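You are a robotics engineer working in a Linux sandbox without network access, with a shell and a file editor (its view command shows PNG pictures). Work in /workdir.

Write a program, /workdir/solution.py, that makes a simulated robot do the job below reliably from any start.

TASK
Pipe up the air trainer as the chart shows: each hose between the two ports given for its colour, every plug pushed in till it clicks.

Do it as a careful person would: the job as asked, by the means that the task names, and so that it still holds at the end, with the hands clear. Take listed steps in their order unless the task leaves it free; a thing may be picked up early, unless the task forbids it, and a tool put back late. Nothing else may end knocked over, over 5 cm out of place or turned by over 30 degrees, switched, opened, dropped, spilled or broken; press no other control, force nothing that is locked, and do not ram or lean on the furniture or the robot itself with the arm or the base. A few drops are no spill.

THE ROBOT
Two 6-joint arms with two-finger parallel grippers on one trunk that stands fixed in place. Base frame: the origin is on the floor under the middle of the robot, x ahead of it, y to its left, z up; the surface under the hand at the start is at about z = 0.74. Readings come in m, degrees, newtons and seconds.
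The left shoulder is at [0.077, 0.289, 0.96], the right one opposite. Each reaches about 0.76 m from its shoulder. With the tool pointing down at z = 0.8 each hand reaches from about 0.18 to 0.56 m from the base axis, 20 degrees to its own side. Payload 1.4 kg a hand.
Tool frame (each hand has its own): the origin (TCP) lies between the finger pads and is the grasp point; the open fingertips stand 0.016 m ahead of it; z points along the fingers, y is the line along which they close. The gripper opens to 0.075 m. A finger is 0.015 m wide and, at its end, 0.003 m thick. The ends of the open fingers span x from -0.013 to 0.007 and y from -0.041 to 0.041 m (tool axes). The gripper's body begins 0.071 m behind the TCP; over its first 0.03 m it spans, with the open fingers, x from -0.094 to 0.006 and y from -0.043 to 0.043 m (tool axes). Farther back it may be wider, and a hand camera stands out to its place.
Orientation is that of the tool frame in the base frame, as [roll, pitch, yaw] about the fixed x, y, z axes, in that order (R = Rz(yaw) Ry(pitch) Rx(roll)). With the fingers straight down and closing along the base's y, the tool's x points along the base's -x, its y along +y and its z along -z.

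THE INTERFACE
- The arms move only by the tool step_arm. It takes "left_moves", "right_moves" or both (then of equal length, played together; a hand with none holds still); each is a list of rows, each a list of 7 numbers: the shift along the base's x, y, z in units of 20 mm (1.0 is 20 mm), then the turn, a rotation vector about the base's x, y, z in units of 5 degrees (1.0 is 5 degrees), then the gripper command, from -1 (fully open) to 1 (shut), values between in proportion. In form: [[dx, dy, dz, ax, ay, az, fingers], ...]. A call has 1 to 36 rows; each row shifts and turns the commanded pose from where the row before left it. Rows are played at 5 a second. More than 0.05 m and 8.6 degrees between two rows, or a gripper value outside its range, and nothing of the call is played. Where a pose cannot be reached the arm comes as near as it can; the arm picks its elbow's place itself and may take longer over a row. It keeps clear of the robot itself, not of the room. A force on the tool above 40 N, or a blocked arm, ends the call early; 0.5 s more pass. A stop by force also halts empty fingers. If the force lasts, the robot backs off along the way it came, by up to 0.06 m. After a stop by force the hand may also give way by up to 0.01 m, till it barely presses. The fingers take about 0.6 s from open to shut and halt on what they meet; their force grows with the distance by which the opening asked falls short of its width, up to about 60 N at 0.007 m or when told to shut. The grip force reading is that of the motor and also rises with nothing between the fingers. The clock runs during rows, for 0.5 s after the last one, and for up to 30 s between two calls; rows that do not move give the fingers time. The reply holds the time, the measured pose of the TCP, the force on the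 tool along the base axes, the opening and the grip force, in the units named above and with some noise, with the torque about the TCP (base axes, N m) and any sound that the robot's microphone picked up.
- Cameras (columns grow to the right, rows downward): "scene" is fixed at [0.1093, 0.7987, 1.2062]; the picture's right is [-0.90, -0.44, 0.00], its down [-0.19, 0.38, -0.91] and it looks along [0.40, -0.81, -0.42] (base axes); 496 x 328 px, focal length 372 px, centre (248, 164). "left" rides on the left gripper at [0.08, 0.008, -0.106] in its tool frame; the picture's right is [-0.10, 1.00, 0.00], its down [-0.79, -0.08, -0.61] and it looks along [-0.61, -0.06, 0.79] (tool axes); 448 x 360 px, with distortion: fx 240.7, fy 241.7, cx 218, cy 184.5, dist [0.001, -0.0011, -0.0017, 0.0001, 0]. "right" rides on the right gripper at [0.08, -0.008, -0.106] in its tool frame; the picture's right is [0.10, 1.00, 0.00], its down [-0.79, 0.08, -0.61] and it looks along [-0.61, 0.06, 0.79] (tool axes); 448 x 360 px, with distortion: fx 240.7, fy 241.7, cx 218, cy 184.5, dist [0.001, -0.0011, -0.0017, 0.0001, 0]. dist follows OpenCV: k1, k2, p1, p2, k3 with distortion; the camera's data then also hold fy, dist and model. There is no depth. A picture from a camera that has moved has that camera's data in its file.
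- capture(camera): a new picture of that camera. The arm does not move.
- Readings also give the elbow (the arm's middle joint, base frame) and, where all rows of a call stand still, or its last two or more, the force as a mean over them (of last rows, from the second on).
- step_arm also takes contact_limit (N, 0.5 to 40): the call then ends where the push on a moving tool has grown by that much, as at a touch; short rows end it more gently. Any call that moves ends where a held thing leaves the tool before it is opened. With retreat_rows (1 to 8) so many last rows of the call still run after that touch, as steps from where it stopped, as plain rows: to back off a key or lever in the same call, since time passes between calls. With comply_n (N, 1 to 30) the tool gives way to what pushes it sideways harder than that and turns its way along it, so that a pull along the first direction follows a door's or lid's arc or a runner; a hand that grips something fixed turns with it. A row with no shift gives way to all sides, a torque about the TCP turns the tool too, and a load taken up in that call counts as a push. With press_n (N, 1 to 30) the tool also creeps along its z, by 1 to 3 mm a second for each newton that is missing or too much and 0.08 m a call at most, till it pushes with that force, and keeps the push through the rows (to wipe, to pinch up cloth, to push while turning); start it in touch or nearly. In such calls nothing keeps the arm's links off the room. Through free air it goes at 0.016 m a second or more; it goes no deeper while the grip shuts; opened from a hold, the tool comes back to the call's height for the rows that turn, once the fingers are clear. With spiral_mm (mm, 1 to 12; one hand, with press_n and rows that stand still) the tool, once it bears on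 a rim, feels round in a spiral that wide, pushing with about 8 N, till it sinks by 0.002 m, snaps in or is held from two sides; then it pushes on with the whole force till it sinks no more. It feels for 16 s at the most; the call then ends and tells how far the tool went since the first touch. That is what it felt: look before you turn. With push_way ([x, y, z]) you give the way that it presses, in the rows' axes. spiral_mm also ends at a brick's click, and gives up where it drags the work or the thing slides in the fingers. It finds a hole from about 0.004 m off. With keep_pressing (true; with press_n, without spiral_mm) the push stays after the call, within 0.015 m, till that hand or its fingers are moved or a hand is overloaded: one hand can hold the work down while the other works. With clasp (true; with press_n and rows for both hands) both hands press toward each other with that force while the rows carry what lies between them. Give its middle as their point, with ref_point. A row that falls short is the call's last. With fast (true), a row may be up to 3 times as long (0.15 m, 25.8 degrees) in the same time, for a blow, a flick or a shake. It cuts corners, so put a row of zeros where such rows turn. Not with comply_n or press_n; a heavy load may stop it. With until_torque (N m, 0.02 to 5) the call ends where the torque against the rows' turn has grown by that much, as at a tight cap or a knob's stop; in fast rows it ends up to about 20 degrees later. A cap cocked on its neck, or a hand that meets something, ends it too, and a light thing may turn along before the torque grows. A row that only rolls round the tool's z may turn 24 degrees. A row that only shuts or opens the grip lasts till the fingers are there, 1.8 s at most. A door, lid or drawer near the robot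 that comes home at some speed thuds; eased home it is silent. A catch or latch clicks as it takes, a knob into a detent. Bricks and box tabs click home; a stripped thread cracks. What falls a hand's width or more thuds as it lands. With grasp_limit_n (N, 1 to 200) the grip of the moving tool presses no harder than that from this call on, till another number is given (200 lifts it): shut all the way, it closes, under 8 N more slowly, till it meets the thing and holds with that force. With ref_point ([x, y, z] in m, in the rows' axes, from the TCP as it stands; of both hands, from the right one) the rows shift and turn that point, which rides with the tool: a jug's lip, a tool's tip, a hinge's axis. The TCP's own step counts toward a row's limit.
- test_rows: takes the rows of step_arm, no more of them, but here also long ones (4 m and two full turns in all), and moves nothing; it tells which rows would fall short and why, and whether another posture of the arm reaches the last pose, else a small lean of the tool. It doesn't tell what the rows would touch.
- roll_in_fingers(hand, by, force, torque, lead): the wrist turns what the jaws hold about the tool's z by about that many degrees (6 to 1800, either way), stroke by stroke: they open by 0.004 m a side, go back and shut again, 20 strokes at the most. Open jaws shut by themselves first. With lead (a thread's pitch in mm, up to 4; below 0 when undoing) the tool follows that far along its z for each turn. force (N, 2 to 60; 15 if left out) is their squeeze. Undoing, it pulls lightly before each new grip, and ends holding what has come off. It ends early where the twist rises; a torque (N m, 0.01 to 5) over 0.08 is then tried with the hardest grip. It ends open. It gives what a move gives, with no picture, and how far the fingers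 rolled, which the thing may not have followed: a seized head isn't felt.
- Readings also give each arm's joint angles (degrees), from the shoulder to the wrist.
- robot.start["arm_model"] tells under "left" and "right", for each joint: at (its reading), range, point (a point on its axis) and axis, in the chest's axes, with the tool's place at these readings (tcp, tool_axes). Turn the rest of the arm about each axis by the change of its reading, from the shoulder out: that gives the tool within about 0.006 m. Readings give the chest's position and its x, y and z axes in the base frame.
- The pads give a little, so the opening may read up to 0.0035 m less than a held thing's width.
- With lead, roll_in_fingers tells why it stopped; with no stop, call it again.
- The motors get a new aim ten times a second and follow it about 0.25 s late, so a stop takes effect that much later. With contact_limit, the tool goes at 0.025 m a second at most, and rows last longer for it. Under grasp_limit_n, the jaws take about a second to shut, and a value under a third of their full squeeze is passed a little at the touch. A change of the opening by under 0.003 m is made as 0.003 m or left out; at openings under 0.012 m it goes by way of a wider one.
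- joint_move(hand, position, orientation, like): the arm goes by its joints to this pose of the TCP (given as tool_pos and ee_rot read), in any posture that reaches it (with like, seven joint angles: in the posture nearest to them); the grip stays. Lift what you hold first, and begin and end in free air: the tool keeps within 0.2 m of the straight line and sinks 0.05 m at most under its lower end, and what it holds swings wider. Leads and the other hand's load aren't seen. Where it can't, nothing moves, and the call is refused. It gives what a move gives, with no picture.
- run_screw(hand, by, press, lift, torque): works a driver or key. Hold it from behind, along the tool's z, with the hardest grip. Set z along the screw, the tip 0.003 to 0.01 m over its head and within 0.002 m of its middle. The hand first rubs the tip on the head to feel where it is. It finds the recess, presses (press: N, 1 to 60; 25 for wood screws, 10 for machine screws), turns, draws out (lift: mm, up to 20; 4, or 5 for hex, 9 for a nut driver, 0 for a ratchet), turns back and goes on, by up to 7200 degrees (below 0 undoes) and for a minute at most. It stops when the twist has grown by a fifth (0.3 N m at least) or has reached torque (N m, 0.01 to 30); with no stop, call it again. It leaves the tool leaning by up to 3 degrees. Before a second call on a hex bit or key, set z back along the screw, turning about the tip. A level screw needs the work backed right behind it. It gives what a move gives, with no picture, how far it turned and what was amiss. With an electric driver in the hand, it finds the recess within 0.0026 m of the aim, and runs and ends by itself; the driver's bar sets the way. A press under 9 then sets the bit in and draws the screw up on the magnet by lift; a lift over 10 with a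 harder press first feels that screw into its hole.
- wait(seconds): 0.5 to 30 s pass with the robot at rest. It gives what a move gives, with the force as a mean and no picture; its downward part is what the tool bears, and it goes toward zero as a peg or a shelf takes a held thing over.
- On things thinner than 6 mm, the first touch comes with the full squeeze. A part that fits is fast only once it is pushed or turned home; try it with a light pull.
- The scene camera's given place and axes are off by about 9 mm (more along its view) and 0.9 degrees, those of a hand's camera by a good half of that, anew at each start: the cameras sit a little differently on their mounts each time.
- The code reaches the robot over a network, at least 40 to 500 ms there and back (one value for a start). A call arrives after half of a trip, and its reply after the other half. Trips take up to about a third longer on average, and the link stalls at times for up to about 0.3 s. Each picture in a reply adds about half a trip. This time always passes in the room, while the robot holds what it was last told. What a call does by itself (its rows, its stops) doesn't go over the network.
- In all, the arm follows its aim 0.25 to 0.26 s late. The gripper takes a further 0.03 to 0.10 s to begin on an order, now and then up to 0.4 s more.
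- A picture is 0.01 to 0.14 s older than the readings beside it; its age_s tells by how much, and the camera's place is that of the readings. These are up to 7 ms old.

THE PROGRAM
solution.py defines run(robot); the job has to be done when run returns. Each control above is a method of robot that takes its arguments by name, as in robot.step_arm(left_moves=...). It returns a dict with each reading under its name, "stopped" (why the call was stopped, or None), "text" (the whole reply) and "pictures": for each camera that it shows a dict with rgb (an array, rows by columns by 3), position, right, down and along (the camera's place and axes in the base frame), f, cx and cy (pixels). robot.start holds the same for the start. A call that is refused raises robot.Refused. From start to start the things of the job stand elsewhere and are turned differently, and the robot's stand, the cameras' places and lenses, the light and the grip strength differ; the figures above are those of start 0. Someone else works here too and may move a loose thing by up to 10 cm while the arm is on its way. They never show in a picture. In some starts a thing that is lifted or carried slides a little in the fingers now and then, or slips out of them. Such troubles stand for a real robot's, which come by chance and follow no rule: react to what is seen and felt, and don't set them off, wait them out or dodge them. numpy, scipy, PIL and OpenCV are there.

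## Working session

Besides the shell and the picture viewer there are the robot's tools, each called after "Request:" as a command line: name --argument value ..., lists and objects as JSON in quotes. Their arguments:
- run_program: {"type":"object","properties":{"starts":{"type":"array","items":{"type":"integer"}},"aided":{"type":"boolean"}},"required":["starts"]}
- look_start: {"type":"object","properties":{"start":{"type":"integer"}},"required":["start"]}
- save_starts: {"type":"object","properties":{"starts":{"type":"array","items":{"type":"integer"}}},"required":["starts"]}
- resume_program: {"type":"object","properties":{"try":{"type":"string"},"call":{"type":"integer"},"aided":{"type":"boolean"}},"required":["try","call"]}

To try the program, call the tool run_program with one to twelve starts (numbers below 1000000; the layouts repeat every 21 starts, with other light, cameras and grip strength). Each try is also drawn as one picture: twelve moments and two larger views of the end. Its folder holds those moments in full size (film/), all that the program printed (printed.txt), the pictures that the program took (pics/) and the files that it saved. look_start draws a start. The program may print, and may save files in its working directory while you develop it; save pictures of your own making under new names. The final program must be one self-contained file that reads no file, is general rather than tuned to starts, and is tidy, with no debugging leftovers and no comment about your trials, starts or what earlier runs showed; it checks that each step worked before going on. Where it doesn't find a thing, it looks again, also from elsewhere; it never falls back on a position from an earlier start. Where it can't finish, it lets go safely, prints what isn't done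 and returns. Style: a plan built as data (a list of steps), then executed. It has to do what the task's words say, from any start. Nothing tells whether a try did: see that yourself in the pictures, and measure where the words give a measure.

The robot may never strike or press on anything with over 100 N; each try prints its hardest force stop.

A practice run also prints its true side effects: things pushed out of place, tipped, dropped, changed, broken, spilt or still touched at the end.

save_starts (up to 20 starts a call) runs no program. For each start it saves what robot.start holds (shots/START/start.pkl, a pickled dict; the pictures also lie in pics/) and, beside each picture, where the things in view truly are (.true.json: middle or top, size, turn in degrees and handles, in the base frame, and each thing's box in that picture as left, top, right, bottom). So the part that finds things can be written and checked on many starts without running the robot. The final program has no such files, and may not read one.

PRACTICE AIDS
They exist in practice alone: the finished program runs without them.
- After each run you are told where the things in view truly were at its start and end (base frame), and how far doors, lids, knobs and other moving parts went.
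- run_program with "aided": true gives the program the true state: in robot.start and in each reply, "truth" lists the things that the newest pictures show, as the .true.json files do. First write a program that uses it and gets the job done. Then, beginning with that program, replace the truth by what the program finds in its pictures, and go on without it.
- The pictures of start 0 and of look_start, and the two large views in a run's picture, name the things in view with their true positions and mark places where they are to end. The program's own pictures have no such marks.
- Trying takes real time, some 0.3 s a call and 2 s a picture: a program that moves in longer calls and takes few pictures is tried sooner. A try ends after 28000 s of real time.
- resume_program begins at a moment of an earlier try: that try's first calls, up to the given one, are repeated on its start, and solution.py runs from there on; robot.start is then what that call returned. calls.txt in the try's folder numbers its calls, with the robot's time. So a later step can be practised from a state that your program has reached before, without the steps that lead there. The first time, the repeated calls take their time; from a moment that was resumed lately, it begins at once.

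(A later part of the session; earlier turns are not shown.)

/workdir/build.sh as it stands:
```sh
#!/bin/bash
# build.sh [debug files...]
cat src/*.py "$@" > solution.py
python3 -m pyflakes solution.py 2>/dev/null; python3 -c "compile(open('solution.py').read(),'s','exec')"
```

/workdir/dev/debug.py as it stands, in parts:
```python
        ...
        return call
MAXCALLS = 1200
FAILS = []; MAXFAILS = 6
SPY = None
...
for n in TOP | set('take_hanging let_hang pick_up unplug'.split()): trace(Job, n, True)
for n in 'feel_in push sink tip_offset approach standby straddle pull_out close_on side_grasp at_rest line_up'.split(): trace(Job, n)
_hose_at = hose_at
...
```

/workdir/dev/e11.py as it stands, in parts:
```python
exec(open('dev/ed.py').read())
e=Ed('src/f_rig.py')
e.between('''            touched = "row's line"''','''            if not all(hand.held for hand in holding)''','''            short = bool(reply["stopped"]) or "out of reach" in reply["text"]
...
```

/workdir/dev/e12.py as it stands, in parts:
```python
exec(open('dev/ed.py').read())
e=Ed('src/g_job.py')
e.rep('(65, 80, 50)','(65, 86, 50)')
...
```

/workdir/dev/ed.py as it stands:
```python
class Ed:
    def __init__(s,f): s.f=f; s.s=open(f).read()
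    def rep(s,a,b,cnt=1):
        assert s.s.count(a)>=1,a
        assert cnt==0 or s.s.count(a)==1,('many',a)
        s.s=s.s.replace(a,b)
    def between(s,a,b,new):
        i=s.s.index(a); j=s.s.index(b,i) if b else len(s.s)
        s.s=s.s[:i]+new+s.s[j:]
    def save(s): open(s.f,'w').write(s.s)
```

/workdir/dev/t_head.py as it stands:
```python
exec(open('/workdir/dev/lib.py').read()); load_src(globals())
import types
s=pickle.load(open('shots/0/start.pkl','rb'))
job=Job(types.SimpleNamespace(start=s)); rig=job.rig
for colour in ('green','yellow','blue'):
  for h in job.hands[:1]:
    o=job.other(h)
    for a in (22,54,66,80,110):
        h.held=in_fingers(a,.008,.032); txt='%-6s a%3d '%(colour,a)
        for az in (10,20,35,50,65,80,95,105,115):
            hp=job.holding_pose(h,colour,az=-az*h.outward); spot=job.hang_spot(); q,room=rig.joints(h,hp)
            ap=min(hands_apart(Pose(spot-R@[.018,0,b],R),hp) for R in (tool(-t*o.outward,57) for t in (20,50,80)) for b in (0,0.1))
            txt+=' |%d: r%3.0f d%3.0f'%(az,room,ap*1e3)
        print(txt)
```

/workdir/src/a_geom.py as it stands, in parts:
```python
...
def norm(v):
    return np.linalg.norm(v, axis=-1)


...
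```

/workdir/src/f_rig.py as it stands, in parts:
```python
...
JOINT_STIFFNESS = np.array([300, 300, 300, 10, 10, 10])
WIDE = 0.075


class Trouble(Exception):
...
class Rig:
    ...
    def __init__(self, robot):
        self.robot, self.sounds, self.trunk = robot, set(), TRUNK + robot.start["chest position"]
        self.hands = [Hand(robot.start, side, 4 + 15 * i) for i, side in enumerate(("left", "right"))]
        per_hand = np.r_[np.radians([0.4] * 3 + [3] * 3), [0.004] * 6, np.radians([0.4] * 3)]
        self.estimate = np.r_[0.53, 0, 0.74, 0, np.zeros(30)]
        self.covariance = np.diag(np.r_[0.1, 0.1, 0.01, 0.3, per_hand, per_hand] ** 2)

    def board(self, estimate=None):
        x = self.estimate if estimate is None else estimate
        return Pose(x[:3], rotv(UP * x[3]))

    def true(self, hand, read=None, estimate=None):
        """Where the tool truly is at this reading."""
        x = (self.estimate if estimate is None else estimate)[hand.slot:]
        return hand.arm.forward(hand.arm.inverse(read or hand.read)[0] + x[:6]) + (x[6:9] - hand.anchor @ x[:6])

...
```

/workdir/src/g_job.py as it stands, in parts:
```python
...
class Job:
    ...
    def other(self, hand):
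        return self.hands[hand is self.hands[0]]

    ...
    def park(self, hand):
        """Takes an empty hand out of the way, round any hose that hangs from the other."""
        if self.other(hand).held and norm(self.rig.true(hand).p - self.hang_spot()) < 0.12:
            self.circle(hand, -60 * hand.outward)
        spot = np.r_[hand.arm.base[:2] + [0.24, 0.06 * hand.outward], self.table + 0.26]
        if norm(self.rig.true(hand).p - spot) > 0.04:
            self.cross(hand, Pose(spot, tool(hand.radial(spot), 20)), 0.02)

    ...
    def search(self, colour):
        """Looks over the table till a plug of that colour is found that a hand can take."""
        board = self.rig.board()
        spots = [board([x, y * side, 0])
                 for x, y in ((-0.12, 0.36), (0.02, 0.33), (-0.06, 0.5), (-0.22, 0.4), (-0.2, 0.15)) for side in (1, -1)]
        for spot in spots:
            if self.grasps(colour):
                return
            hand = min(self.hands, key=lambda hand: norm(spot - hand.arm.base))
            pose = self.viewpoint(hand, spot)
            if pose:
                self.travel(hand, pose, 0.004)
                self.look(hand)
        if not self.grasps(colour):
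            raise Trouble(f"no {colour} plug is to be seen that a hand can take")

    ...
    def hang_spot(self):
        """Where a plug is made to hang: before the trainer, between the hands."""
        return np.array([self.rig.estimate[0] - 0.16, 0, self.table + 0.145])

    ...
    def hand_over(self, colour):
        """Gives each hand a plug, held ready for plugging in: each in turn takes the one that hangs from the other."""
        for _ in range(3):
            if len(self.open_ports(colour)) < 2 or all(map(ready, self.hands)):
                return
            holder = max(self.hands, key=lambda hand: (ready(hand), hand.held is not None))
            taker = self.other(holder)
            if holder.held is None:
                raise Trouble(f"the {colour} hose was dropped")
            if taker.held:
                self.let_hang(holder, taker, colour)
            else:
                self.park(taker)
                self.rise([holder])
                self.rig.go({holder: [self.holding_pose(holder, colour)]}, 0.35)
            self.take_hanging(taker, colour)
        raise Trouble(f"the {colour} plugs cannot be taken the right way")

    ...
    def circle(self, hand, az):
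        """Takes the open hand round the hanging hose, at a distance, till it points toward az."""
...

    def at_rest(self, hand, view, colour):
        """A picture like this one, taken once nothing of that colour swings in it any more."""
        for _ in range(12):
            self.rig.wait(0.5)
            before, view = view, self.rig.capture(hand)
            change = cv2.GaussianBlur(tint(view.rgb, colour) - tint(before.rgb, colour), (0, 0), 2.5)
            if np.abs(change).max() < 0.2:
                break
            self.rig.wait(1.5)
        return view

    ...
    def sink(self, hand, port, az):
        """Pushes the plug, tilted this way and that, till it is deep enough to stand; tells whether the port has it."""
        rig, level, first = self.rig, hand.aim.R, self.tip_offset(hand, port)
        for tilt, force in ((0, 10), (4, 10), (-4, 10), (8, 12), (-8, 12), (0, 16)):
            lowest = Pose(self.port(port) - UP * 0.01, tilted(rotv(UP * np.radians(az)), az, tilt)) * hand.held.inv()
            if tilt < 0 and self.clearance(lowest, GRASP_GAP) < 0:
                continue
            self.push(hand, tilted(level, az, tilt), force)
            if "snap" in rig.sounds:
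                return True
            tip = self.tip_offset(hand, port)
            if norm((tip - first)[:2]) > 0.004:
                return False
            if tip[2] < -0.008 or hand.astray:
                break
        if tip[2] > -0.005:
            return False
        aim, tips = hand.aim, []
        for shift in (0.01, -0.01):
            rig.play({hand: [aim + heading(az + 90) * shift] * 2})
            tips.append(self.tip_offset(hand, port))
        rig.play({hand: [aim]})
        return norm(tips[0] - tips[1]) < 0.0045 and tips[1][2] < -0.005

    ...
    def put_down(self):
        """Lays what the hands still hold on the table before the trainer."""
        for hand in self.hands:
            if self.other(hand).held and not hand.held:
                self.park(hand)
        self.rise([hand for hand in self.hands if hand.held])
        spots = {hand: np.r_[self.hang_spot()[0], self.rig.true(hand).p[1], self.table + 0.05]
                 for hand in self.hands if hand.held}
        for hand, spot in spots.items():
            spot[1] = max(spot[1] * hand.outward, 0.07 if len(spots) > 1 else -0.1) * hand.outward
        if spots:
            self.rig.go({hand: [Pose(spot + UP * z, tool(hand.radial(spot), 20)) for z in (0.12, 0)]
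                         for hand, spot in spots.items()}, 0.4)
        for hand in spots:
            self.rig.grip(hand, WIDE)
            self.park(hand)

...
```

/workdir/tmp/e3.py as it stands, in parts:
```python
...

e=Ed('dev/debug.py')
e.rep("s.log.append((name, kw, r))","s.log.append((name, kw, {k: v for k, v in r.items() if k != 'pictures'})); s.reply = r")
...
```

```bash
cd /workdir && cat > dev/e13.py <<'E'
exec(open('dev/ed.py').read())
e=Ed('src/g_job.py')
e.rep('''        """Takes an empty hand out of the way, round any hose that hangs from the other."""
        if self.other(hand).held and norm(self.rig.true(hand).p - self.hang_spot()) < 0.12:
            self.circle(hand, -60 * hand.outward)
''','')
e.rep('''                self.park(taker)
''','''                self.stand_back(taker)
''')
e.rep('''            if self.other(hand).held and not hand.held:
                self.park(hand)
''','''            if self.other(hand).held and not hand.held:
                self.stand_back(hand)
''')
e.rep('''    def at_rest(''','''    def stand_back(self, hand):
        """Parks an empty hand, first going round the hanging hose if it is at it."""
        if norm(self.rig.true(hand).p - self.hang_spot()) < 0.08:
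            self.circle(hand, -60 * hand.outward)
        self.park(hand)

    def at_rest(''')
e.rep('if norm((tip - first)[:2]) > 0.004:','if norm((tip - first)[:2]) > 0.006:')
e.rep('''        spots = [board([x, y * side, 0])
                 for x, y in ((-0.12, 0.36), (0.02, 0.33), (-0.06, 0.5), (-0.22, 0.4), (-0.2, 0.15)) for side in (1, -1)]
''','''        places = (-0.12, 0.36), (0.02, 0.33), (-0.06, 0.5), (-0.22, 0.4), (-0.2, 0.15)
        spots = [board([x, y * side, 0]) for x, y in places for side in (1, -1)]
''')
e.save()
e=Ed('dev/debug.py')
e.rep("straddle pull_out","straddle seize release pull_out")
e.rep("MAXFAILS = 6","MAXFAILS = 8")
e.rep("MAXCALLS = 1200","MAXCALLS = 1300")
e.save()
E
python3 dev/e13.py; ./build.sh dev/debug.py; awk 'length>120' src/*.py; grep -n "close_on\|straddle" src/g_job.py; cat dev/sum.py; python3 - <<'E'
for s in (45+21*3, 220+21*5, 5259+21*2, 6313+21*3, 1+21*30, 7+21*41, 3+21*52, 8+21*61, 13+21*72, 15+21*83, 16+21*94, 19+21*105): print(s, s%21, end=' | ')
E
```

```text
235:        if not self.close_on(hand, plug):
254:    def close_on(self, hand, plug):
388:        if not self.close_on(hand, seen):
550:    def straddle(self, hand, colour, port):
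573:            plug = self.straddle(hand, colour, port)
574:            if plug and self.close_on(hand, plug):
import sys,glob,re
for f in sorted(glob.glob('/workdir/runs/%s*/trace.txt'%sys.argv[1]),key=lambda f:int(re.findall(r'start(\d+)',f)[0])):
    print('==',f.split('/')[-2]); row=''; pushes=0
    for l in open(f):
        w=l.split(); 
        if len(w)<4: print(l.rstrip()[:200]); continue
        if w[2]=='>' and w[3] in('pick_up','unplug'): row+='\n %s %s %s:'%(w[0],w[3],w[4])
        elif w[2]=='<' and w[3]=='side_grasp':
            g=re.search(r'\[(\w)\w+\] = \[P\(.*? el(\d+)\)',l).groups(); side=g[0].upper(); row+=' %s t%s'%(side,g[1])
        elif w[2]=='<' and w[3]=='take_hanging': row+=re.search(side+r'\(.*? (a\d+)',l).group(1)
        elif w[2]=='>' and w[3] in ('plug_in','press_home'): row+=' |%s %s'%(w[0],w[3][:2]); pushes=0
        elif w[2]=='<' and w[3]=='tip_offset': row+='.'; tip=re.search(r'= (\[.*?\])',l).group(1)
        elif w[2]=='<' and w[3]=='feel_in': row+=('T' if 'True' in l else 'F')+tip.replace(' ','')
        elif w[2]=='<' and w[3]=='push': row+='p'
        elif w[2]=='<' and w[3]=='sink': row+=('T' if 'True' in l else 'F')+tip.split(',')[-1].strip(' ]')
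        elif w[2]=='!': row+='*' if 'snap' in l else ' !%s:%s '%(w[0],(re.search(r'at \d+ N',l) or re.search(r"heard: [a-z, ]+",l) or re.search(r'! .{60}',l) or re.search('!.*',l)).group(0))
        elif w[2]=='X': 
            if w[3] in 'fetch hand_over plug_in press_home find_trainer calibrate inspect put_down clear_hands'.split(): row+='\n   X %s '%w[0]+re.split(r' [LR]\(| <',l[l.index('X')+2:])[0].strip()+'\n   '
        elif w[2] in('FAULT','REFUSED','limit','real','Traceback') : row+=' [%s]'%l.strip()[:150]
    print(row)
108 3 | 325 10 | 5301 9 | 6376 13 | 631 1 | 868 7 | 1095 3 | 1289 8 | 1525 13 | 1758 15 | 1990 16 | 2224 19 | 
```

```bash
cd /workdir && python3 - <<'E'
exec(open('dev/ed.py').read())
e=Ed('src/f_rig.py')
e.rep('np.r_[0.53, 0, 0.74, 0, np.zeros(30)]','np.r_[0, 0, TABLE_HEIGHT, 0, np.zeros(30)]')
e.rep('WIDE = 0.075\n','WIDE = 0.075\nTABLE_HEIGHT = 0.74  # roughly; the pictures tell it better\n')
e.save()
E
sed -i 's/job=Job(types.SimpleNamespace(start=\([^)]*\)));/job=Job(types.SimpleNamespace(start=\1)); job.rig.estimate[0]=0.53;/' dev/t_plan.py dev/t_side.py dev/t_head.py; ./build.sh dev/debug.py; grep -n "estimate\[0\]\|board()" src/g_job.py | head -30
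```

```text
46:        return self.rig.board()(PORTS[name])
65:        local = self.rig.board().inv()(points)[:, None]
94:                if pose.p[2] < self.table + 0.16 and self.rig.board().inv()(pose.p)[0] > -0.1}
117:        board = self.rig.board().inv()
133:        board = self.rig.board()
185:            spot = rig.board()([x, y * hand.outward, 0.2])
276:        return np.array([self.rig.estimate[0] - 0.16, 0, self.table + 0.145])
469:        return rig.board().R @ (view.trainer.inv()(rig.mount(hand).inv()(hand.held.p)) - PORTS[port])
```

Request:
run_program --starts '[108,325,5301,6376,631,868,1289,1758,1990,2224,5259,220]' --aided true

```text
start 108: the program ran to its end; ended at 1356 s after 871 calls; force stops 5, the hardest at 42 N; side effects: air green hose a is still touched; air green hose is still touched; picture: runs/027_start108/film.png
truly, at the start (base frame, m): blue hose middle [0.587, 0.305, 0.743]; blue hose plug middle [0.491, 0.371, 0.747], turned -111.0 degrees; blue hose plug middle [0.471, 0.319, 0.747], turned -111.0 degrees; green hose middle [0.596, 0.206, 0.743]; green hose plug middle [0.539, 0.264, 0.747], turned -128.0 degrees; green hose plug middle [0.504, 0.22, 0.747], turned -128.0 degrees; red hose middle [0.505, -0.313, 0.743]; red hose plug middle [0.417, -0.287, 0.747], turned -89.0 degrees; red hose plug middle [0.418, -0.343, 0.747], turned -89.0 degrees; yellow hose middle [0.606, -0.412, 0.743]; yellow hose plug middle [0.517, -0.435, 0.747], turned -58.0 degrees; yellow hose plug middle [0.547, -0.483, 0.747], turned -58.0 degrees
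truly, at the end (base frame, m): blue hose middle [0.599, 0.025, 0.817]; blue hose plug middle [0.58, -0.085, 0.812], turned -115.0 degrees; blue hose plug middle [0.575, 0.12, 0.812], turned 6.0 degrees; green hose middle [0.46, 0.101, 0.794]; green hose plug middle [0.475, 0.035, 0.815], turned -114.0 degrees; green hose plug middle [0.406, 0.15, 0.749], turned -41.0 degrees; red hose middle [0.391, -0.092, 0.757]; red hose plug middle [0.405, -0.057, 0.747], turned -112.0 degrees; yellow hose middle [0.533, -0.13, 0.825]; yellow hose plug middle [0.58, -0.14, 0.812], turned -126.0 degrees; yellow hose plug middle [0.475, -0.135, 0.812], turned -40.0 degrees; trainer push button middle [0.475, -0.01, 0.799], slid to -0.0 (shut 0.0, open 0.004); piping chart middle [0.814, -0.097, 0.873], turned -90.0 degrees
truly, parts that move: trainer push button slides from 0 (shut) to 4 (open) mm: -0 at the start, -0 to -0 on the way, -0 at the end
the red plug did not go into button OUT
the plug does not come out of main valve PILOT
the red plug is not held ready
the red plug is not held ready
the red plug is not held ready
the red plug is not held ready
the green plug did not go into supply B
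871 1356s real 4542 MB 160

start 325: the program ran to its end; ended at 1559 s after 1040 calls; force stops 5, the hardest at 40 N; side effects: none; picture: runs/027_start325/film.png
truly, at the start (base frame, m): blue hose middle [0.477, 0.4, 0.743]; blue hose plug middle [0.383, 0.469, 0.747], turned -112.0 degrees; blue hose plug middle [0.361, 0.417, 0.747], turned -112.0 degrees; green hose middle [0.46, 0.272, 0.743]; green hose plug middle [0.405, 0.343, 0.747], turned -124.0 degrees; green hose plug middle [0.374, 0.296, 0.747], turned -124.0 degrees; red hose middle [0.427, -0.258, 0.743]; red hose plug middle [0.356, -0.198, 0.747], turned -113.0 degrees; red hose plug middle [0.336, -0.251, 0.747], turned -112.0 degrees; yellow hose middle [0.439, -0.385, 0.743]; yellow hose plug middle [0.361, -0.336, 0.747], turned -105.0 degrees; yellow hose plug middle [0.347, -0.39, 0.747], turned -105.0 degrees; trainer push button middle [0.475, 0.04, 0.799], slid to -0.0 (shut 0.0, open 0.004)
truly, at the end (base frame, m): blue hose middle [0.598, 0.072, 0.817]; blue hose plug middle [0.58, -0.035, 0.812], turned -125.0 degrees; blue hose plug middle [0.575, 0.17, 0.812], turned 5.0 degrees; green hose middle [0.498, 0.131, 0.83]; green hose plug middle [0.475, 0.085, 0.812], turned -142.0 degrees; green hose plug middle [0.485, 0.17, 0.812], turned 6.0 degrees; red hose middle [0.534, -0.009, 0.827]; red hose plug middle [0.475, -0.005, 0.813], turned 141.0 degrees; red hose plug middle [0.58, 0.02, 0.812], turned -55.0 degrees; yellow hose middle [0.534, -0.083, 0.825]; yellow hose plug middle [0.58, -0.09, 0.812], turned -139.0 degrees; yellow hose plug middle [0.475, -0.085, 0.812], turned -38.0 degrees; trainer push button middle [0.475, 0.04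, 0.799], slid to -0.0 (shut 0.0, open 0.004)
truly, parts that move: trainer push button slides from 0 (shut) to 4 (open) mm: -0 at the start, -0 to -0 on the way, -0 at the end
the red plug does not lie as expected
the red plug did not go into button OUT
the plug does not come out of main valve PILOT
an arm was stopped on its way
an arm was stopped on its way
an arm was stopped on its way
the red plug is not in main valve PILOT
1040 1559s real 5434 MB 169

start 5301: the program ran to its end; ended at 1397 s after 762 calls; force stops 1, the hardest at 46 N; side effects: none; picture: runs/027_start5301/film.png
truly, at the start (base frame, m): blue hose middle [0.503, 0.337, 0.743]; blue hose plug middle [0.425, 0.423, 0.747], turned -124.0 degrees; blue hose plug middle [0.393, 0.377, 0.747], turned -124.0 degrees; green hose middle [0.464, 0.215, 0.771]; green hose plug middle [0.408, 0.272, 0.747], turned -108.0 degrees; green hose plug middle [0.39, 0.219, 0.747], turned -108.0 degrees; red hose middle [0.526, -0.256, 0.743]; red hose plug middle [0.432, -0.25, 0.747], turned -72.0 degrees; red hose plug middle [0.449, -0.303, 0.747], turned -72.0 degrees; yellow hose middle [0.61, -0.361, 0.743]; yellow hose plug middle [0.518, -0.361, 0.747], turned -73.0 degrees; yellow hose plug middle [0.534, -0.414, 0.747], turned -73.0 degrees; trainer push button middle [0.475, 0.04, 0.799], slid to -0.0 (shut 0.0, open 0.004)
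truly, at the end (base frame, m): blue hose middle [0.633, 0.063, 0.837]; blue hose plug middle [0.575, 0.17, 0.812], turned -146.0 degrees; blue hose plug middle [0.58, -0.035, 0.812], turned -136.0 degrees; green hose middle [0.507, 0.14, 0.869]; green hose plug middle [0.485, 0.17, 0.812], turned 4.0 degrees; green hose plug middle [0.475, 0.085, 0.812], turned 174.0 degrees; red hose middle [0.554, -0.021, 0.834]; red hose plug middle [0.475, -0.005, 0.812], turned -51.0 degrees; yellow hose middle [0.533, -0.081, 0.825]; yellow hose plug middle [0.58, -0.09, 0.812], turned -125.0 degrees; yellow hose plug middle [0.475, -0.085, 0.812], turned -41.0 degrees; trainer push button middle [0.475, 0.04, 0.799], slid to -0.0 (shut 0.0, open 0.004)
truly, parts that move: trainer push button slides from 0 (shut) to 4 (open) mm: -0 at the start, -0 to -0 on the way, -0 at the end
762 1397s real 4932 MB 161

start 6376: the program ran to its end; ended at 1908 s after 1300 calls; force stops 0; side effects: air green hose b is still touched; picture: runs/027_start6376/film.png
truly, at the start (base frame, m): blue hose middle [0.515, 0.431, 0.743]; blue hose plug middle [0.407, 0.476, 0.747], turned -98.0 degrees; blue hose plug middle [0.4, 0.42, 0.747], turned -99.0 degrees; green hose middle [0.605, 0.376, 0.744]; green hose plug middle [0.515, 0.39, 0.747], turned -80.0 degrees; green hose plug middle [0.526, 0.334, 0.747], turned -80.0 degrees; red hose middle [0.635, -0.234, 0.743]; red hose plug middle [0.544, -0.252, 0.747], turned -61.0 degrees; red hose plug middle [0.572, -0.301, 0.747], turned -61.0 degrees; yellow hose middle [0.528, -0.26, 0.743]; yellow hose plug middle [0.438, -0.241, 0.747], turned -84.0 degrees; yellow hose plug middle [0.444, -0.297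, 0.747], turned -85.0 degrees; trainer push button middle [0.475, 0.09, 0.799], slid to -0.0 (shut 0.0, open 0.004)
truly, at the end (base frame, m): blue hose middle [0.599, 0.123, 0.817]; blue hose plug middle [0.58, 0.015, 0.812], turned -126.0 degrees; blue hose plug middle [0.575, 0.22, 0.812], turned 7.0 degrees; green hose middle [0.492, 0.188, 0.834]; green hose plug middle [0.475, 0.135, 0.812], turned -122.0 degrees; green hose plug middle [0.487, 0.218, 0.822], turned -26.0 degrees; red hose middle [0.528, 0.044, 0.817]; red hose plug middle [0.475, 0.045, 0.812], turned 135.0 degrees; red hose plug middle [0.58, 0.07, 0.812], turned -99.0 degrees; yellow hose middle [0.537, -0.029, 0.831]; yellow hose plug middle [0.58, -0.04, 0.813], turned -130.0 degrees; yellow hose plug middle [0.474, -0.035, 0.812], turned -34.0 degrees; trainer push button middle [0.475, 0.09, 0.799], slid to -0.0 (shut 0.0, open 0.004); piping chart middle [0.761, -0.035, 0.873], turned -83.0 degrees
truly, parts that move: trainer push button slides from 0 (shut) to 4 (open) mm: -0 at the start, -0 to -0 on the way, -0 at the end
the red plug did not go into button OUT
the red plug did not go into button OUT
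the hanging plug cannot be reached
1300 1908s real 6820 MB 171

start 631: the program ran to its end; ended at 983 s after 638 calls; force stops 0; side effects: none; picture: runs/027_start631/film.png
truly, at the start (base frame, m): blue hose middle [0.575, 0.553, 0.743]; blue hose plug middle [0.46, 0.574, 0.747], turned -87.0 degrees; blue hose plug middle [0.463, 0.519, 0.747], turned -87.0 degrees; green hose middle [0.461, 0.38, 0.743]; green hose plug middle [0.374, 0.36, 0.747], turned -58.0 degrees; green hose plug middle [0.403, 0.312, 0.747], turned -58.0 degrees; red hose middle [0.496, -0.159, 0.743]; red hose plug middle [0.403, -0.171, 0.747], turned -60.0 degrees; red hose plug middle [0.431, -0.219, 0.747], turned -60.0 degrees; yellow hose middle [0.612, -0.301, 0.743]; yellow hose plug middle [0.52, -0.307, 0.747], turned -69.0 degrees; yellow hose plug middle [0.54, -0.359, 0.747], turned -69.0 degrees; trainer push button middle [0.475, 0.14, 0.799], slid to -0.0 (shut 0.0, open 0.004)
truly, at the end (base frame, m): blue hose middle [0.602, 0.169, 0.818]; blue hose plug middle [0.575, 0.27, 0.812], turned -26.0 degrees; green hose middle [0.483, 0.227, 0.82]; green hose plug middle [0.475, 0.185, 0.812], turned -93.0 degrees; green hose plug middle [0.485, 0.27, 0.812], turned -84.0 degrees; red hose middle [0.551, 0.077, 0.841]; red hose plug middle [0.58, 0.12, 0.812], turned -40.0 degrees; red hose plug middle [0.475, 0.095, 0.813], turned -52.0 degrees; yellow hose middle [0.532, 0.018, 0.826]; yellow hose plug middle [0.475, 0.015, 0.812], turned -47.0 degrees; trainer push button middle [0.475, 0.14, 0.799], slid to -0.0 (shut 0.0, open 0.004)
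truly, parts that move: trainer push button slides from 0 (shut) to 4 (open) mm: -0 at the start, -0 to -0 on the way, -0 at the end
638 982s real 3564 MB 159

start 868: the program ran to its end; ended at 1015 s after 627 calls; force stops 0; side effects: none; picture: runs/027_start868/film.png
truly, at the start (base frame, m): blue hose middle [0.498, 0.568, 0.743]; blue hose plug middle [0.39, 0.524, 0.747], turned -54.0 degrees; blue hose plug middle [0.423, 0.479, 0.747], turned -54.0 degrees; green hose middle [0.416, 0.344, 0.743]; green hose plug middle [0.342, 0.368, 0.747], turned -106.0 degrees; green hose plug middle [0.327, 0.314, 0.747], turned -106.0 degrees; red hose middle [0.461, -0.157, 0.743]; red hose plug middle [0.377, -0.114, 0.747], turned -92.0 degrees; red hose plug middle [0.375, -0.17, 0.747], turned -92.0 degrees; yellow hose middle [0.525, -0.338, 0.743]; yellow hose plug middle [0.453, -0.28, 0.747], turned -112.0 degrees; yellow hose plug middle [0.433, -0.332, 0.747], turned -112.0 degrees
truly, at the end (base frame, m): blue hose middle [0.579, 0.173, 0.819]; blue hose plug middle [0.58, 0.065, 0.812], turned -86.0 degrees; blue hose plug middle [0.575, 0.27, 0.812], turned -40.0 degrees; green hose middle [0.47, 0.228, 0.827]; green hose plug middle [0.475, 0.185, 0.813], turned -94.0 degrees; green hose plug middle [0.485, 0.27, 0.812], turned -79.0 degrees; red hose middle [0.53, 0.131, 0.858]; red hose plug middle [0.475, 0.095, 0.812], turned -40.0 degrees; red hose plug middle [0.58, 0.12, 0.812], turned -102.0 degrees; yellow hose middle [0.536, 0.022, 0.833]; yellow hose plug middle [0.58, 0.01, 0.812], turned -140.0 degrees; yellow hose plug middle [0.475, 0.016, 0.812], turned -38.0 degrees; trainer push button middle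 [0.475, 0.14, 0.799], slid to -0.0 (shut 0.0, open 0.004)
truly, parts that move: trainer push button slides from 0 (shut) to 4 (open) mm: -0 at the start, -0 to -0 on the way, -0 at the end
627 1015s real 3521 MB 157

start 1289: the program ran to its end; ended at 1024 s after 712 calls; force stops 0; side effects: none; picture: runs/027_start1289/film.png
truly, at the start (base frame, m): blue hose middle [0.505, 0.441, 0.743]; blue hose plug middle [0.405, 0.501, 0.747], turned -107.0 degrees; blue hose plug middle [0.389, 0.447, 0.747], turned -107.0 degrees; green hose middle [0.433, 0.303, 0.743]; green hose plug middle [0.354, 0.283, 0.747], turned -69.0 degrees; green hose plug middle [0.374, 0.231, 0.747], turned -70.0 degrees; red hose middle [0.58, -0.269, 0.743]; red hose plug middle [0.506, -0.214, 0.747], turned -109.0 degrees; red hose plug middle [0.488, -0.268, 0.747], turned -109.0 degrees; yellow hose middle [0.416, -0.231, 0.743]; yellow hose plug middle [0.326, -0.212, 0.747], turned -85.0 degrees; yellow hose plug middle [0.331, -0.268, 0.747], turned -85.0 degrees; trainer push button middle [0.475, 0.09, 0.799], slid to -0.0 (shut 0.0, open 0.004)
truly, at the end (base frame, m): blue hose middle [0.611, 0.123, 0.832]; blue hose plug middle [0.58, 0.015, 0.812], turned -127.0 degrees; blue hose plug middle [0.575, 0.22, 0.812], turned 5.0 degrees; green hose middle [0.518, 0.18, 0.874]; green hose plug middle [0.484, 0.22, 0.813], turned -129.0 degrees; green hose plug middle [0.475, 0.135, 0.812], turned -141.0 degrees; red hose middle [0.551, 0.04, 0.829]; red hose plug middle [0.58, 0.07, 0.812], turned -51.0 degrees; red hose plug middle [0.475, 0.045, 0.812], turned -43.0 degrees; yellow hose middle [0.534, -0.032, 0.828]; yellow hose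 plug middle [0.58, -0.04, 0.812], turned -123.0 degrees; yellow hose plug middle [0.475, -0.035, 0.812], turned -35.0 degrees; trainer push button middle [0.475, 0.09, 0.799], slid to -0.0 (shut 0.0, open 0.004)
truly, parts that move: trainer push button slides from 0 (shut) to 4 (open) mm: -0 at the start, -0 to -0 on the way, -0 at the end
712 1024s real 3636 MB 160

start 1758: the program ran to its end; ended at 1036 s after 699 calls; force stops 0; side effects: none; picture: runs/027_start1758/film.png
truly, at the start (base frame, m): blue hose middle [0.551, 0.447, 0.743]; blue hose plug middle [0.44, 0.482, 0.747], turned -122.0 degrees; green hose middle [0.42, 0.314, 0.743]; green hose plug middle [0.336, 0.346, 0.747], turned -92.0 degrees; green hose plug middle [0.334, 0.29, 0.747], turned -92.0 degrees; red hose middle [0.489, -0.272, 0.743]; red hose plug middle [0.416, -0.216, 0.747], turned -110.0 degrees; red hose plug middle [0.397, -0.268, 0.747], turned -110.0 degrees; yellow hose middle [0.563, -0.389, 0.743]; yellow hose plug middle [0.491, -0.331, 0.747], turned -111.0 degrees; yellow hose plug middle [0.471, -0.383, 0.747], turned -111.0 degrees; trainer push button middle [0.475, 0.09, 0.799], slid to -0.0 (shut 0.0, open 0.004)
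truly, at the end (base frame, m): blue hose middle [0.602, 0.125, 0.83]; blue hose plug middle [0.58, 0.015, 0.812], turned -119.0 degrees; blue hose plug middle [0.575, 0.221, 0.812], turned 6.0 degrees; green hose middle [0.511, 0.173, 0.883]; green hose plug middle [0.485, 0.22, 0.812], turned -127.0 degrees; green hose plug middle [0.475, 0.135, 0.812], turned -170.0 degrees; red hose middle [0.554, 0.03, 0.84]; red hose plug middle [0.475, 0.045, 0.812], turned -52.0 degrees; yellow hose middle [0.541, -0.018, 0.891]; yellow hose plug middle [0.475, -0.035, 0.812], turned -34.0 degrees; yellow hose plug middle [0.58, -0.04, 0.812], turned -13.0 degrees; trainer push button middle [0.475, 0.09, 0.799], slid to -0.0 (shut 0.0, open 0.004)
truly, parts that move: trainer push button slides from 0 (shut) to 4 (open) mm: -0 at the start, -0 to -0 on the way, -0 at the end
699 1036s real 3534 MB 159

start 1990: the program ran to its end; ended at 1148 s after 810 calls; force stops 0; side effects: none; picture: runs/027_start1990/film.png
truly, at the start (base frame, m): blue hose middle [0.428, 0.425, 0.743]; blue hose plug middle [0.32, 0.383, 0.747], turned -55.0 degrees; blue hose plug middle [0.352, 0.337, 0.747], turned -55.0 degrees; green hose middle [0.541, 0.308, 0.743]; green hose plug middle [0.466, 0.353, 0.747], turned -107.0 degrees; green hose plug middle [0.45, 0.299, 0.747], turned -107.0 degrees; red hose middle [0.574, -0.199, 0.743]; red hose plug middle [0.478, -0.192, 0.747], turned -63.0 degrees; red hose plug middle [0.503, -0.242, 0.747], turned -63.0 degrees; yellow hose middle [0.538, -0.35, 0.743]; yellow hose plug middle [0.448, -0.372, 0.747], turned -58.0 degrees; yellow hose plug middle [0.478, -0.42, 0.747], turned -58.0 degrees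; trainer push button middle [0.475, 0.09, 0.799], slid to -0.0 (shut 0.0, open 0.004)
truly, at the end (base frame, m): blue hose middle [0.59, 0.121, 0.822]; blue hose plug middle [0.58, 0.015, 0.812], turned -115.0 degrees; blue hose plug middle [0.575, 0.221, 0.813], turned -40.0 degrees; green hose middle [0.517, 0.175, 0.877]; green hose plug middle [0.485, 0.221, 0.812], turned -128.0 degrees; green hose plug middle [0.475, 0.135, 0.812], turned -157.0 degrees; red hose middle [0.547, 0.027, 0.83]; red hose plug middle [0.58, 0.07, 0.812], turned -48.0 degrees; red hose plug middle [0.475, 0.045, 0.813], turned -49.0 degrees; yellow hose middle [0.537, -0.018, 0.838]; yellow hose plug middle [0.58, -0.04, 0.813], turned -128.0 degrees; yellow hose plug middle [0.475, -0.035, 0.813], turned -34.0 degrees; trainer push button middle [0.475, 0.09, 0.799], slid to -0.0 (shut 0.0, open 0.004)
truly, parts that move: trainer push button slides from 0 (shut) to 4 (open) mm: -0 at the start, -0 to -0 on the way, -0 at the end
810 1148s real 4299 MB 165

start 2224: the program ran to its end; ended at 1083 s after 715 calls; force stops 1, the hardest at 44 N; side effects: none; picture: runs/027_start2224/film.png
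truly, at the start (base frame, m): blue hose middle [0.469, 0.398, 0.743]; blue hose plug middle [0.353, 0.389, 0.747], turned -72.0 degrees; blue hose plug middle [0.37, 0.336, 0.747], turned -72.0 degrees; green hose middle [0.546, 0.379, 0.745]; green hose plug middle [0.46, 0.404, 0.747], turned -88.0 degrees; green hose plug middle [0.463, 0.348, 0.747], turned -87.0 degrees; red hose middle [0.451, -0.199, 0.759]; red hose plug middle [0.399, -0.123, 0.747], turned -115.0 degrees; red hose plug middle [0.376, -0.174, 0.747], turned -114.0 degrees; yellow hose middle [0.508, -0.249, 0.743]; yellow hose plug middle [0.418, -0.229, 0.747], turned -86.0 degrees; yellow hose plug middle [0.422, -0.285, 0.747], turned -86.0 degrees; trainer push button middle [0.475, 0.09, 0.799], slid to -0.0 (shut 0.0, open 0.004)
truly, at the end (base frame, m): blue hose middle [0.632, 0.114, 0.831]; blue hose plug middle [0.575, 0.22, 0.814], turned -144.0 degrees; blue hose plug middle [0.58, 0.015, 0.812], turned -113.0 degrees; green hose middle [0.488, 0.18, 0.828]; green hose plug middle [0.475, 0.135, 0.812], turned -137.0 degrees; green hose plug middle [0.484, 0.22, 0.812], turned -12.0 degrees; red hose middle [0.517, 0.084, 0.868]; red hose plug middle [0.475, 0.045, 0.813], turned 37.0 degrees; red hose plug middle [0.58, 0.07, 0.813], turned 174.0 degrees; yellow hose middle [0.536, -0.029, 0.831]; yellow hose plug middle [0.58, -0.04, 0.812], turned -136.0 degrees; yellow hose plug middle [0.475, -0.035, 0.812], turned -34.0 degrees; trainer push button middle [0.475, 0.09, 0.799], slid to -0.0 (shut 0.0, open 0.004)
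truly, parts that move: trainer push button slides from 0 (shut) to 4 (open) mm: -0 at the start, -0 to -0 on the way, -0 at the end
the green plug does not lie as expected
715 1083s real 4100 MB 158

start 5259: the program ran to its end; ended at 1072 s after 694 calls; force stops 0; side effects: none; picture: runs/027_start5259/film.png
truly, at the start (base frame, m): blue hose middle [0.503, 0.337, 0.743]; blue hose plug middle [0.425, 0.423, 0.747], turned -124.0 degrees; blue hose plug middle [0.393, 0.377, 0.747], turned -124.0 degrees; green hose middle [0.464, 0.215, 0.771]; green hose plug middle [0.408, 0.272, 0.747], turned -108.0 degrees; green hose plug middle [0.39, 0.219, 0.747], turned -108.0 degrees; red hose middle [0.526, -0.256, 0.743]; red hose plug middle [0.432, -0.25, 0.747], turned -72.0 degrees; red hose plug middle [0.449, -0.303, 0.747], turned -72.0 degrees; yellow hose middle [0.61, -0.361, 0.743]; yellow hose plug middle [0.518, -0.361, 0.747], turned -73.0 degrees; yellow hose plug middle [0.534, -0.414, 0.747], turned -73.0 degrees; trainer push button middle [0.475, 0.04, 0.799], slid to -0.0 (shut 0.0, open 0.004)
truly, at the end (base frame, m): blue hose middle [0.633, 0.063, 0.836]; blue hose plug middle [0.575, 0.17, 0.812], turned -146.0 degrees; blue hose plug middle [0.58, -0.035, 0.812], turned -136.0 degrees; green hose middle [0.503, 0.141, 0.876]; green hose plug middle [0.485, 0.17, 0.812], turned 7.0 degrees; green hose plug middle [0.475, 0.085, 0.812], turned 173.0 degrees; red hose middle [0.554, -0.021, 0.834]; red hose plug middle [0.475, -0.005, 0.812], turned -52.0 degrees; yellow hose middle [0.532, -0.082, 0.824]; yellow hose plug middle [0.58, -0.09, 0.812], turned -121.0 degrees; yellow hose plug middle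 [0.475, -0.085, 0.812], turned -46.0 degrees; trainer push button middle [0.475, 0.04, 0.799], slid to -0.0 (shut 0.0, open 0.004)
truly, parts that move: trainer push button slides from 0 (shut) to 4 (open) mm: -0 at the start, -0 to -0 on the way, -0 at the end
694 1072s real 4094 MB 161

start 220: the program ran to its end; ended at 1803 s after 1300 calls; force stops 0; side effects: air green hose a is still touched; air green hose b is still touched; air green hose is still touched; picture: runs/027_start220/film.png
truly, at the start (base frame, m): blue hose middle [0.477, 0.4, 0.743]; blue hose plug middle [0.383, 0.469, 0.747], turned -112.0 degrees; blue hose plug middle [0.361, 0.417, 0.747], turned -112.0 degrees; green hose middle [0.46, 0.272, 0.743]; green hose plug middle [0.405, 0.343, 0.747], turned -124.0 degrees; green hose plug middle [0.374, 0.296, 0.747], turned -124.0 degrees; red hose middle [0.427, -0.258, 0.743]; red hose plug middle [0.356, -0.198, 0.747], turned -113.0 degrees; red hose plug middle [0.336, -0.251, 0.747], turned -112.0 degrees; yellow hose middle [0.439, -0.385, 0.743]; yellow hose plug middle [0.361, -0.336, 0.747], turned -105.0 degrees; yellow hose plug middle [0.347, -0.39, 0.747], turned -105.0 degrees; trainer push button middle [0.475, 0.04, 0.799], slid to -0.0 (shut 0.0, open 0.004)
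truly, at the end (base frame, m): blue hose middle [0.597, 0.072, 0.819]; blue hose plug middle [0.58, -0.035, 0.812], turned -121.0 degrees; blue hose plug middle [0.574, 0.17, 0.813], turned 6.0 degrees; green hose middle [0.496, 0.136, 0.918]; green hose plug middle [0.465, 0.212, 0.9], turned -143.0 degrees; green hose plug middle [0.474, 0.084, 0.818], turned 162.0 degrees; red hose middle [0.53, -0.003, 0.819]; red hose plug middle [0.475, -0.005, 0.812], turned 131.0 degrees; red hose plug middle [0.58, 0.02, 0.812], turned -79.0 degrees; yellow hose middle [0.542, -0.06, 0.883]; yellow hose plug middle [0.475, -0.085, 0.812], turned -13.0 degrees; yellow hose plug middle [0.58, -0.09, 0.812], turned -37.0 degrees; trainer push button middle [0.475, 0.04, 0.799], slid to -0.0 (shut 0.0, open 0.004); piping chart middle [0.792, -0.068, 0.873], turned -99.0 degrees
truly, parts that move: trainer push button slides from 0 (shut) to 4 (open) mm: -0 at the start, -0 to -0 on the way, -0 at the end
the red plug does not lie as expected
the red plug did not go into button OUT
the red plug did not go into button OUT
the green plug did not go into button IN
1300 1803s real 6894 MB 172
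```

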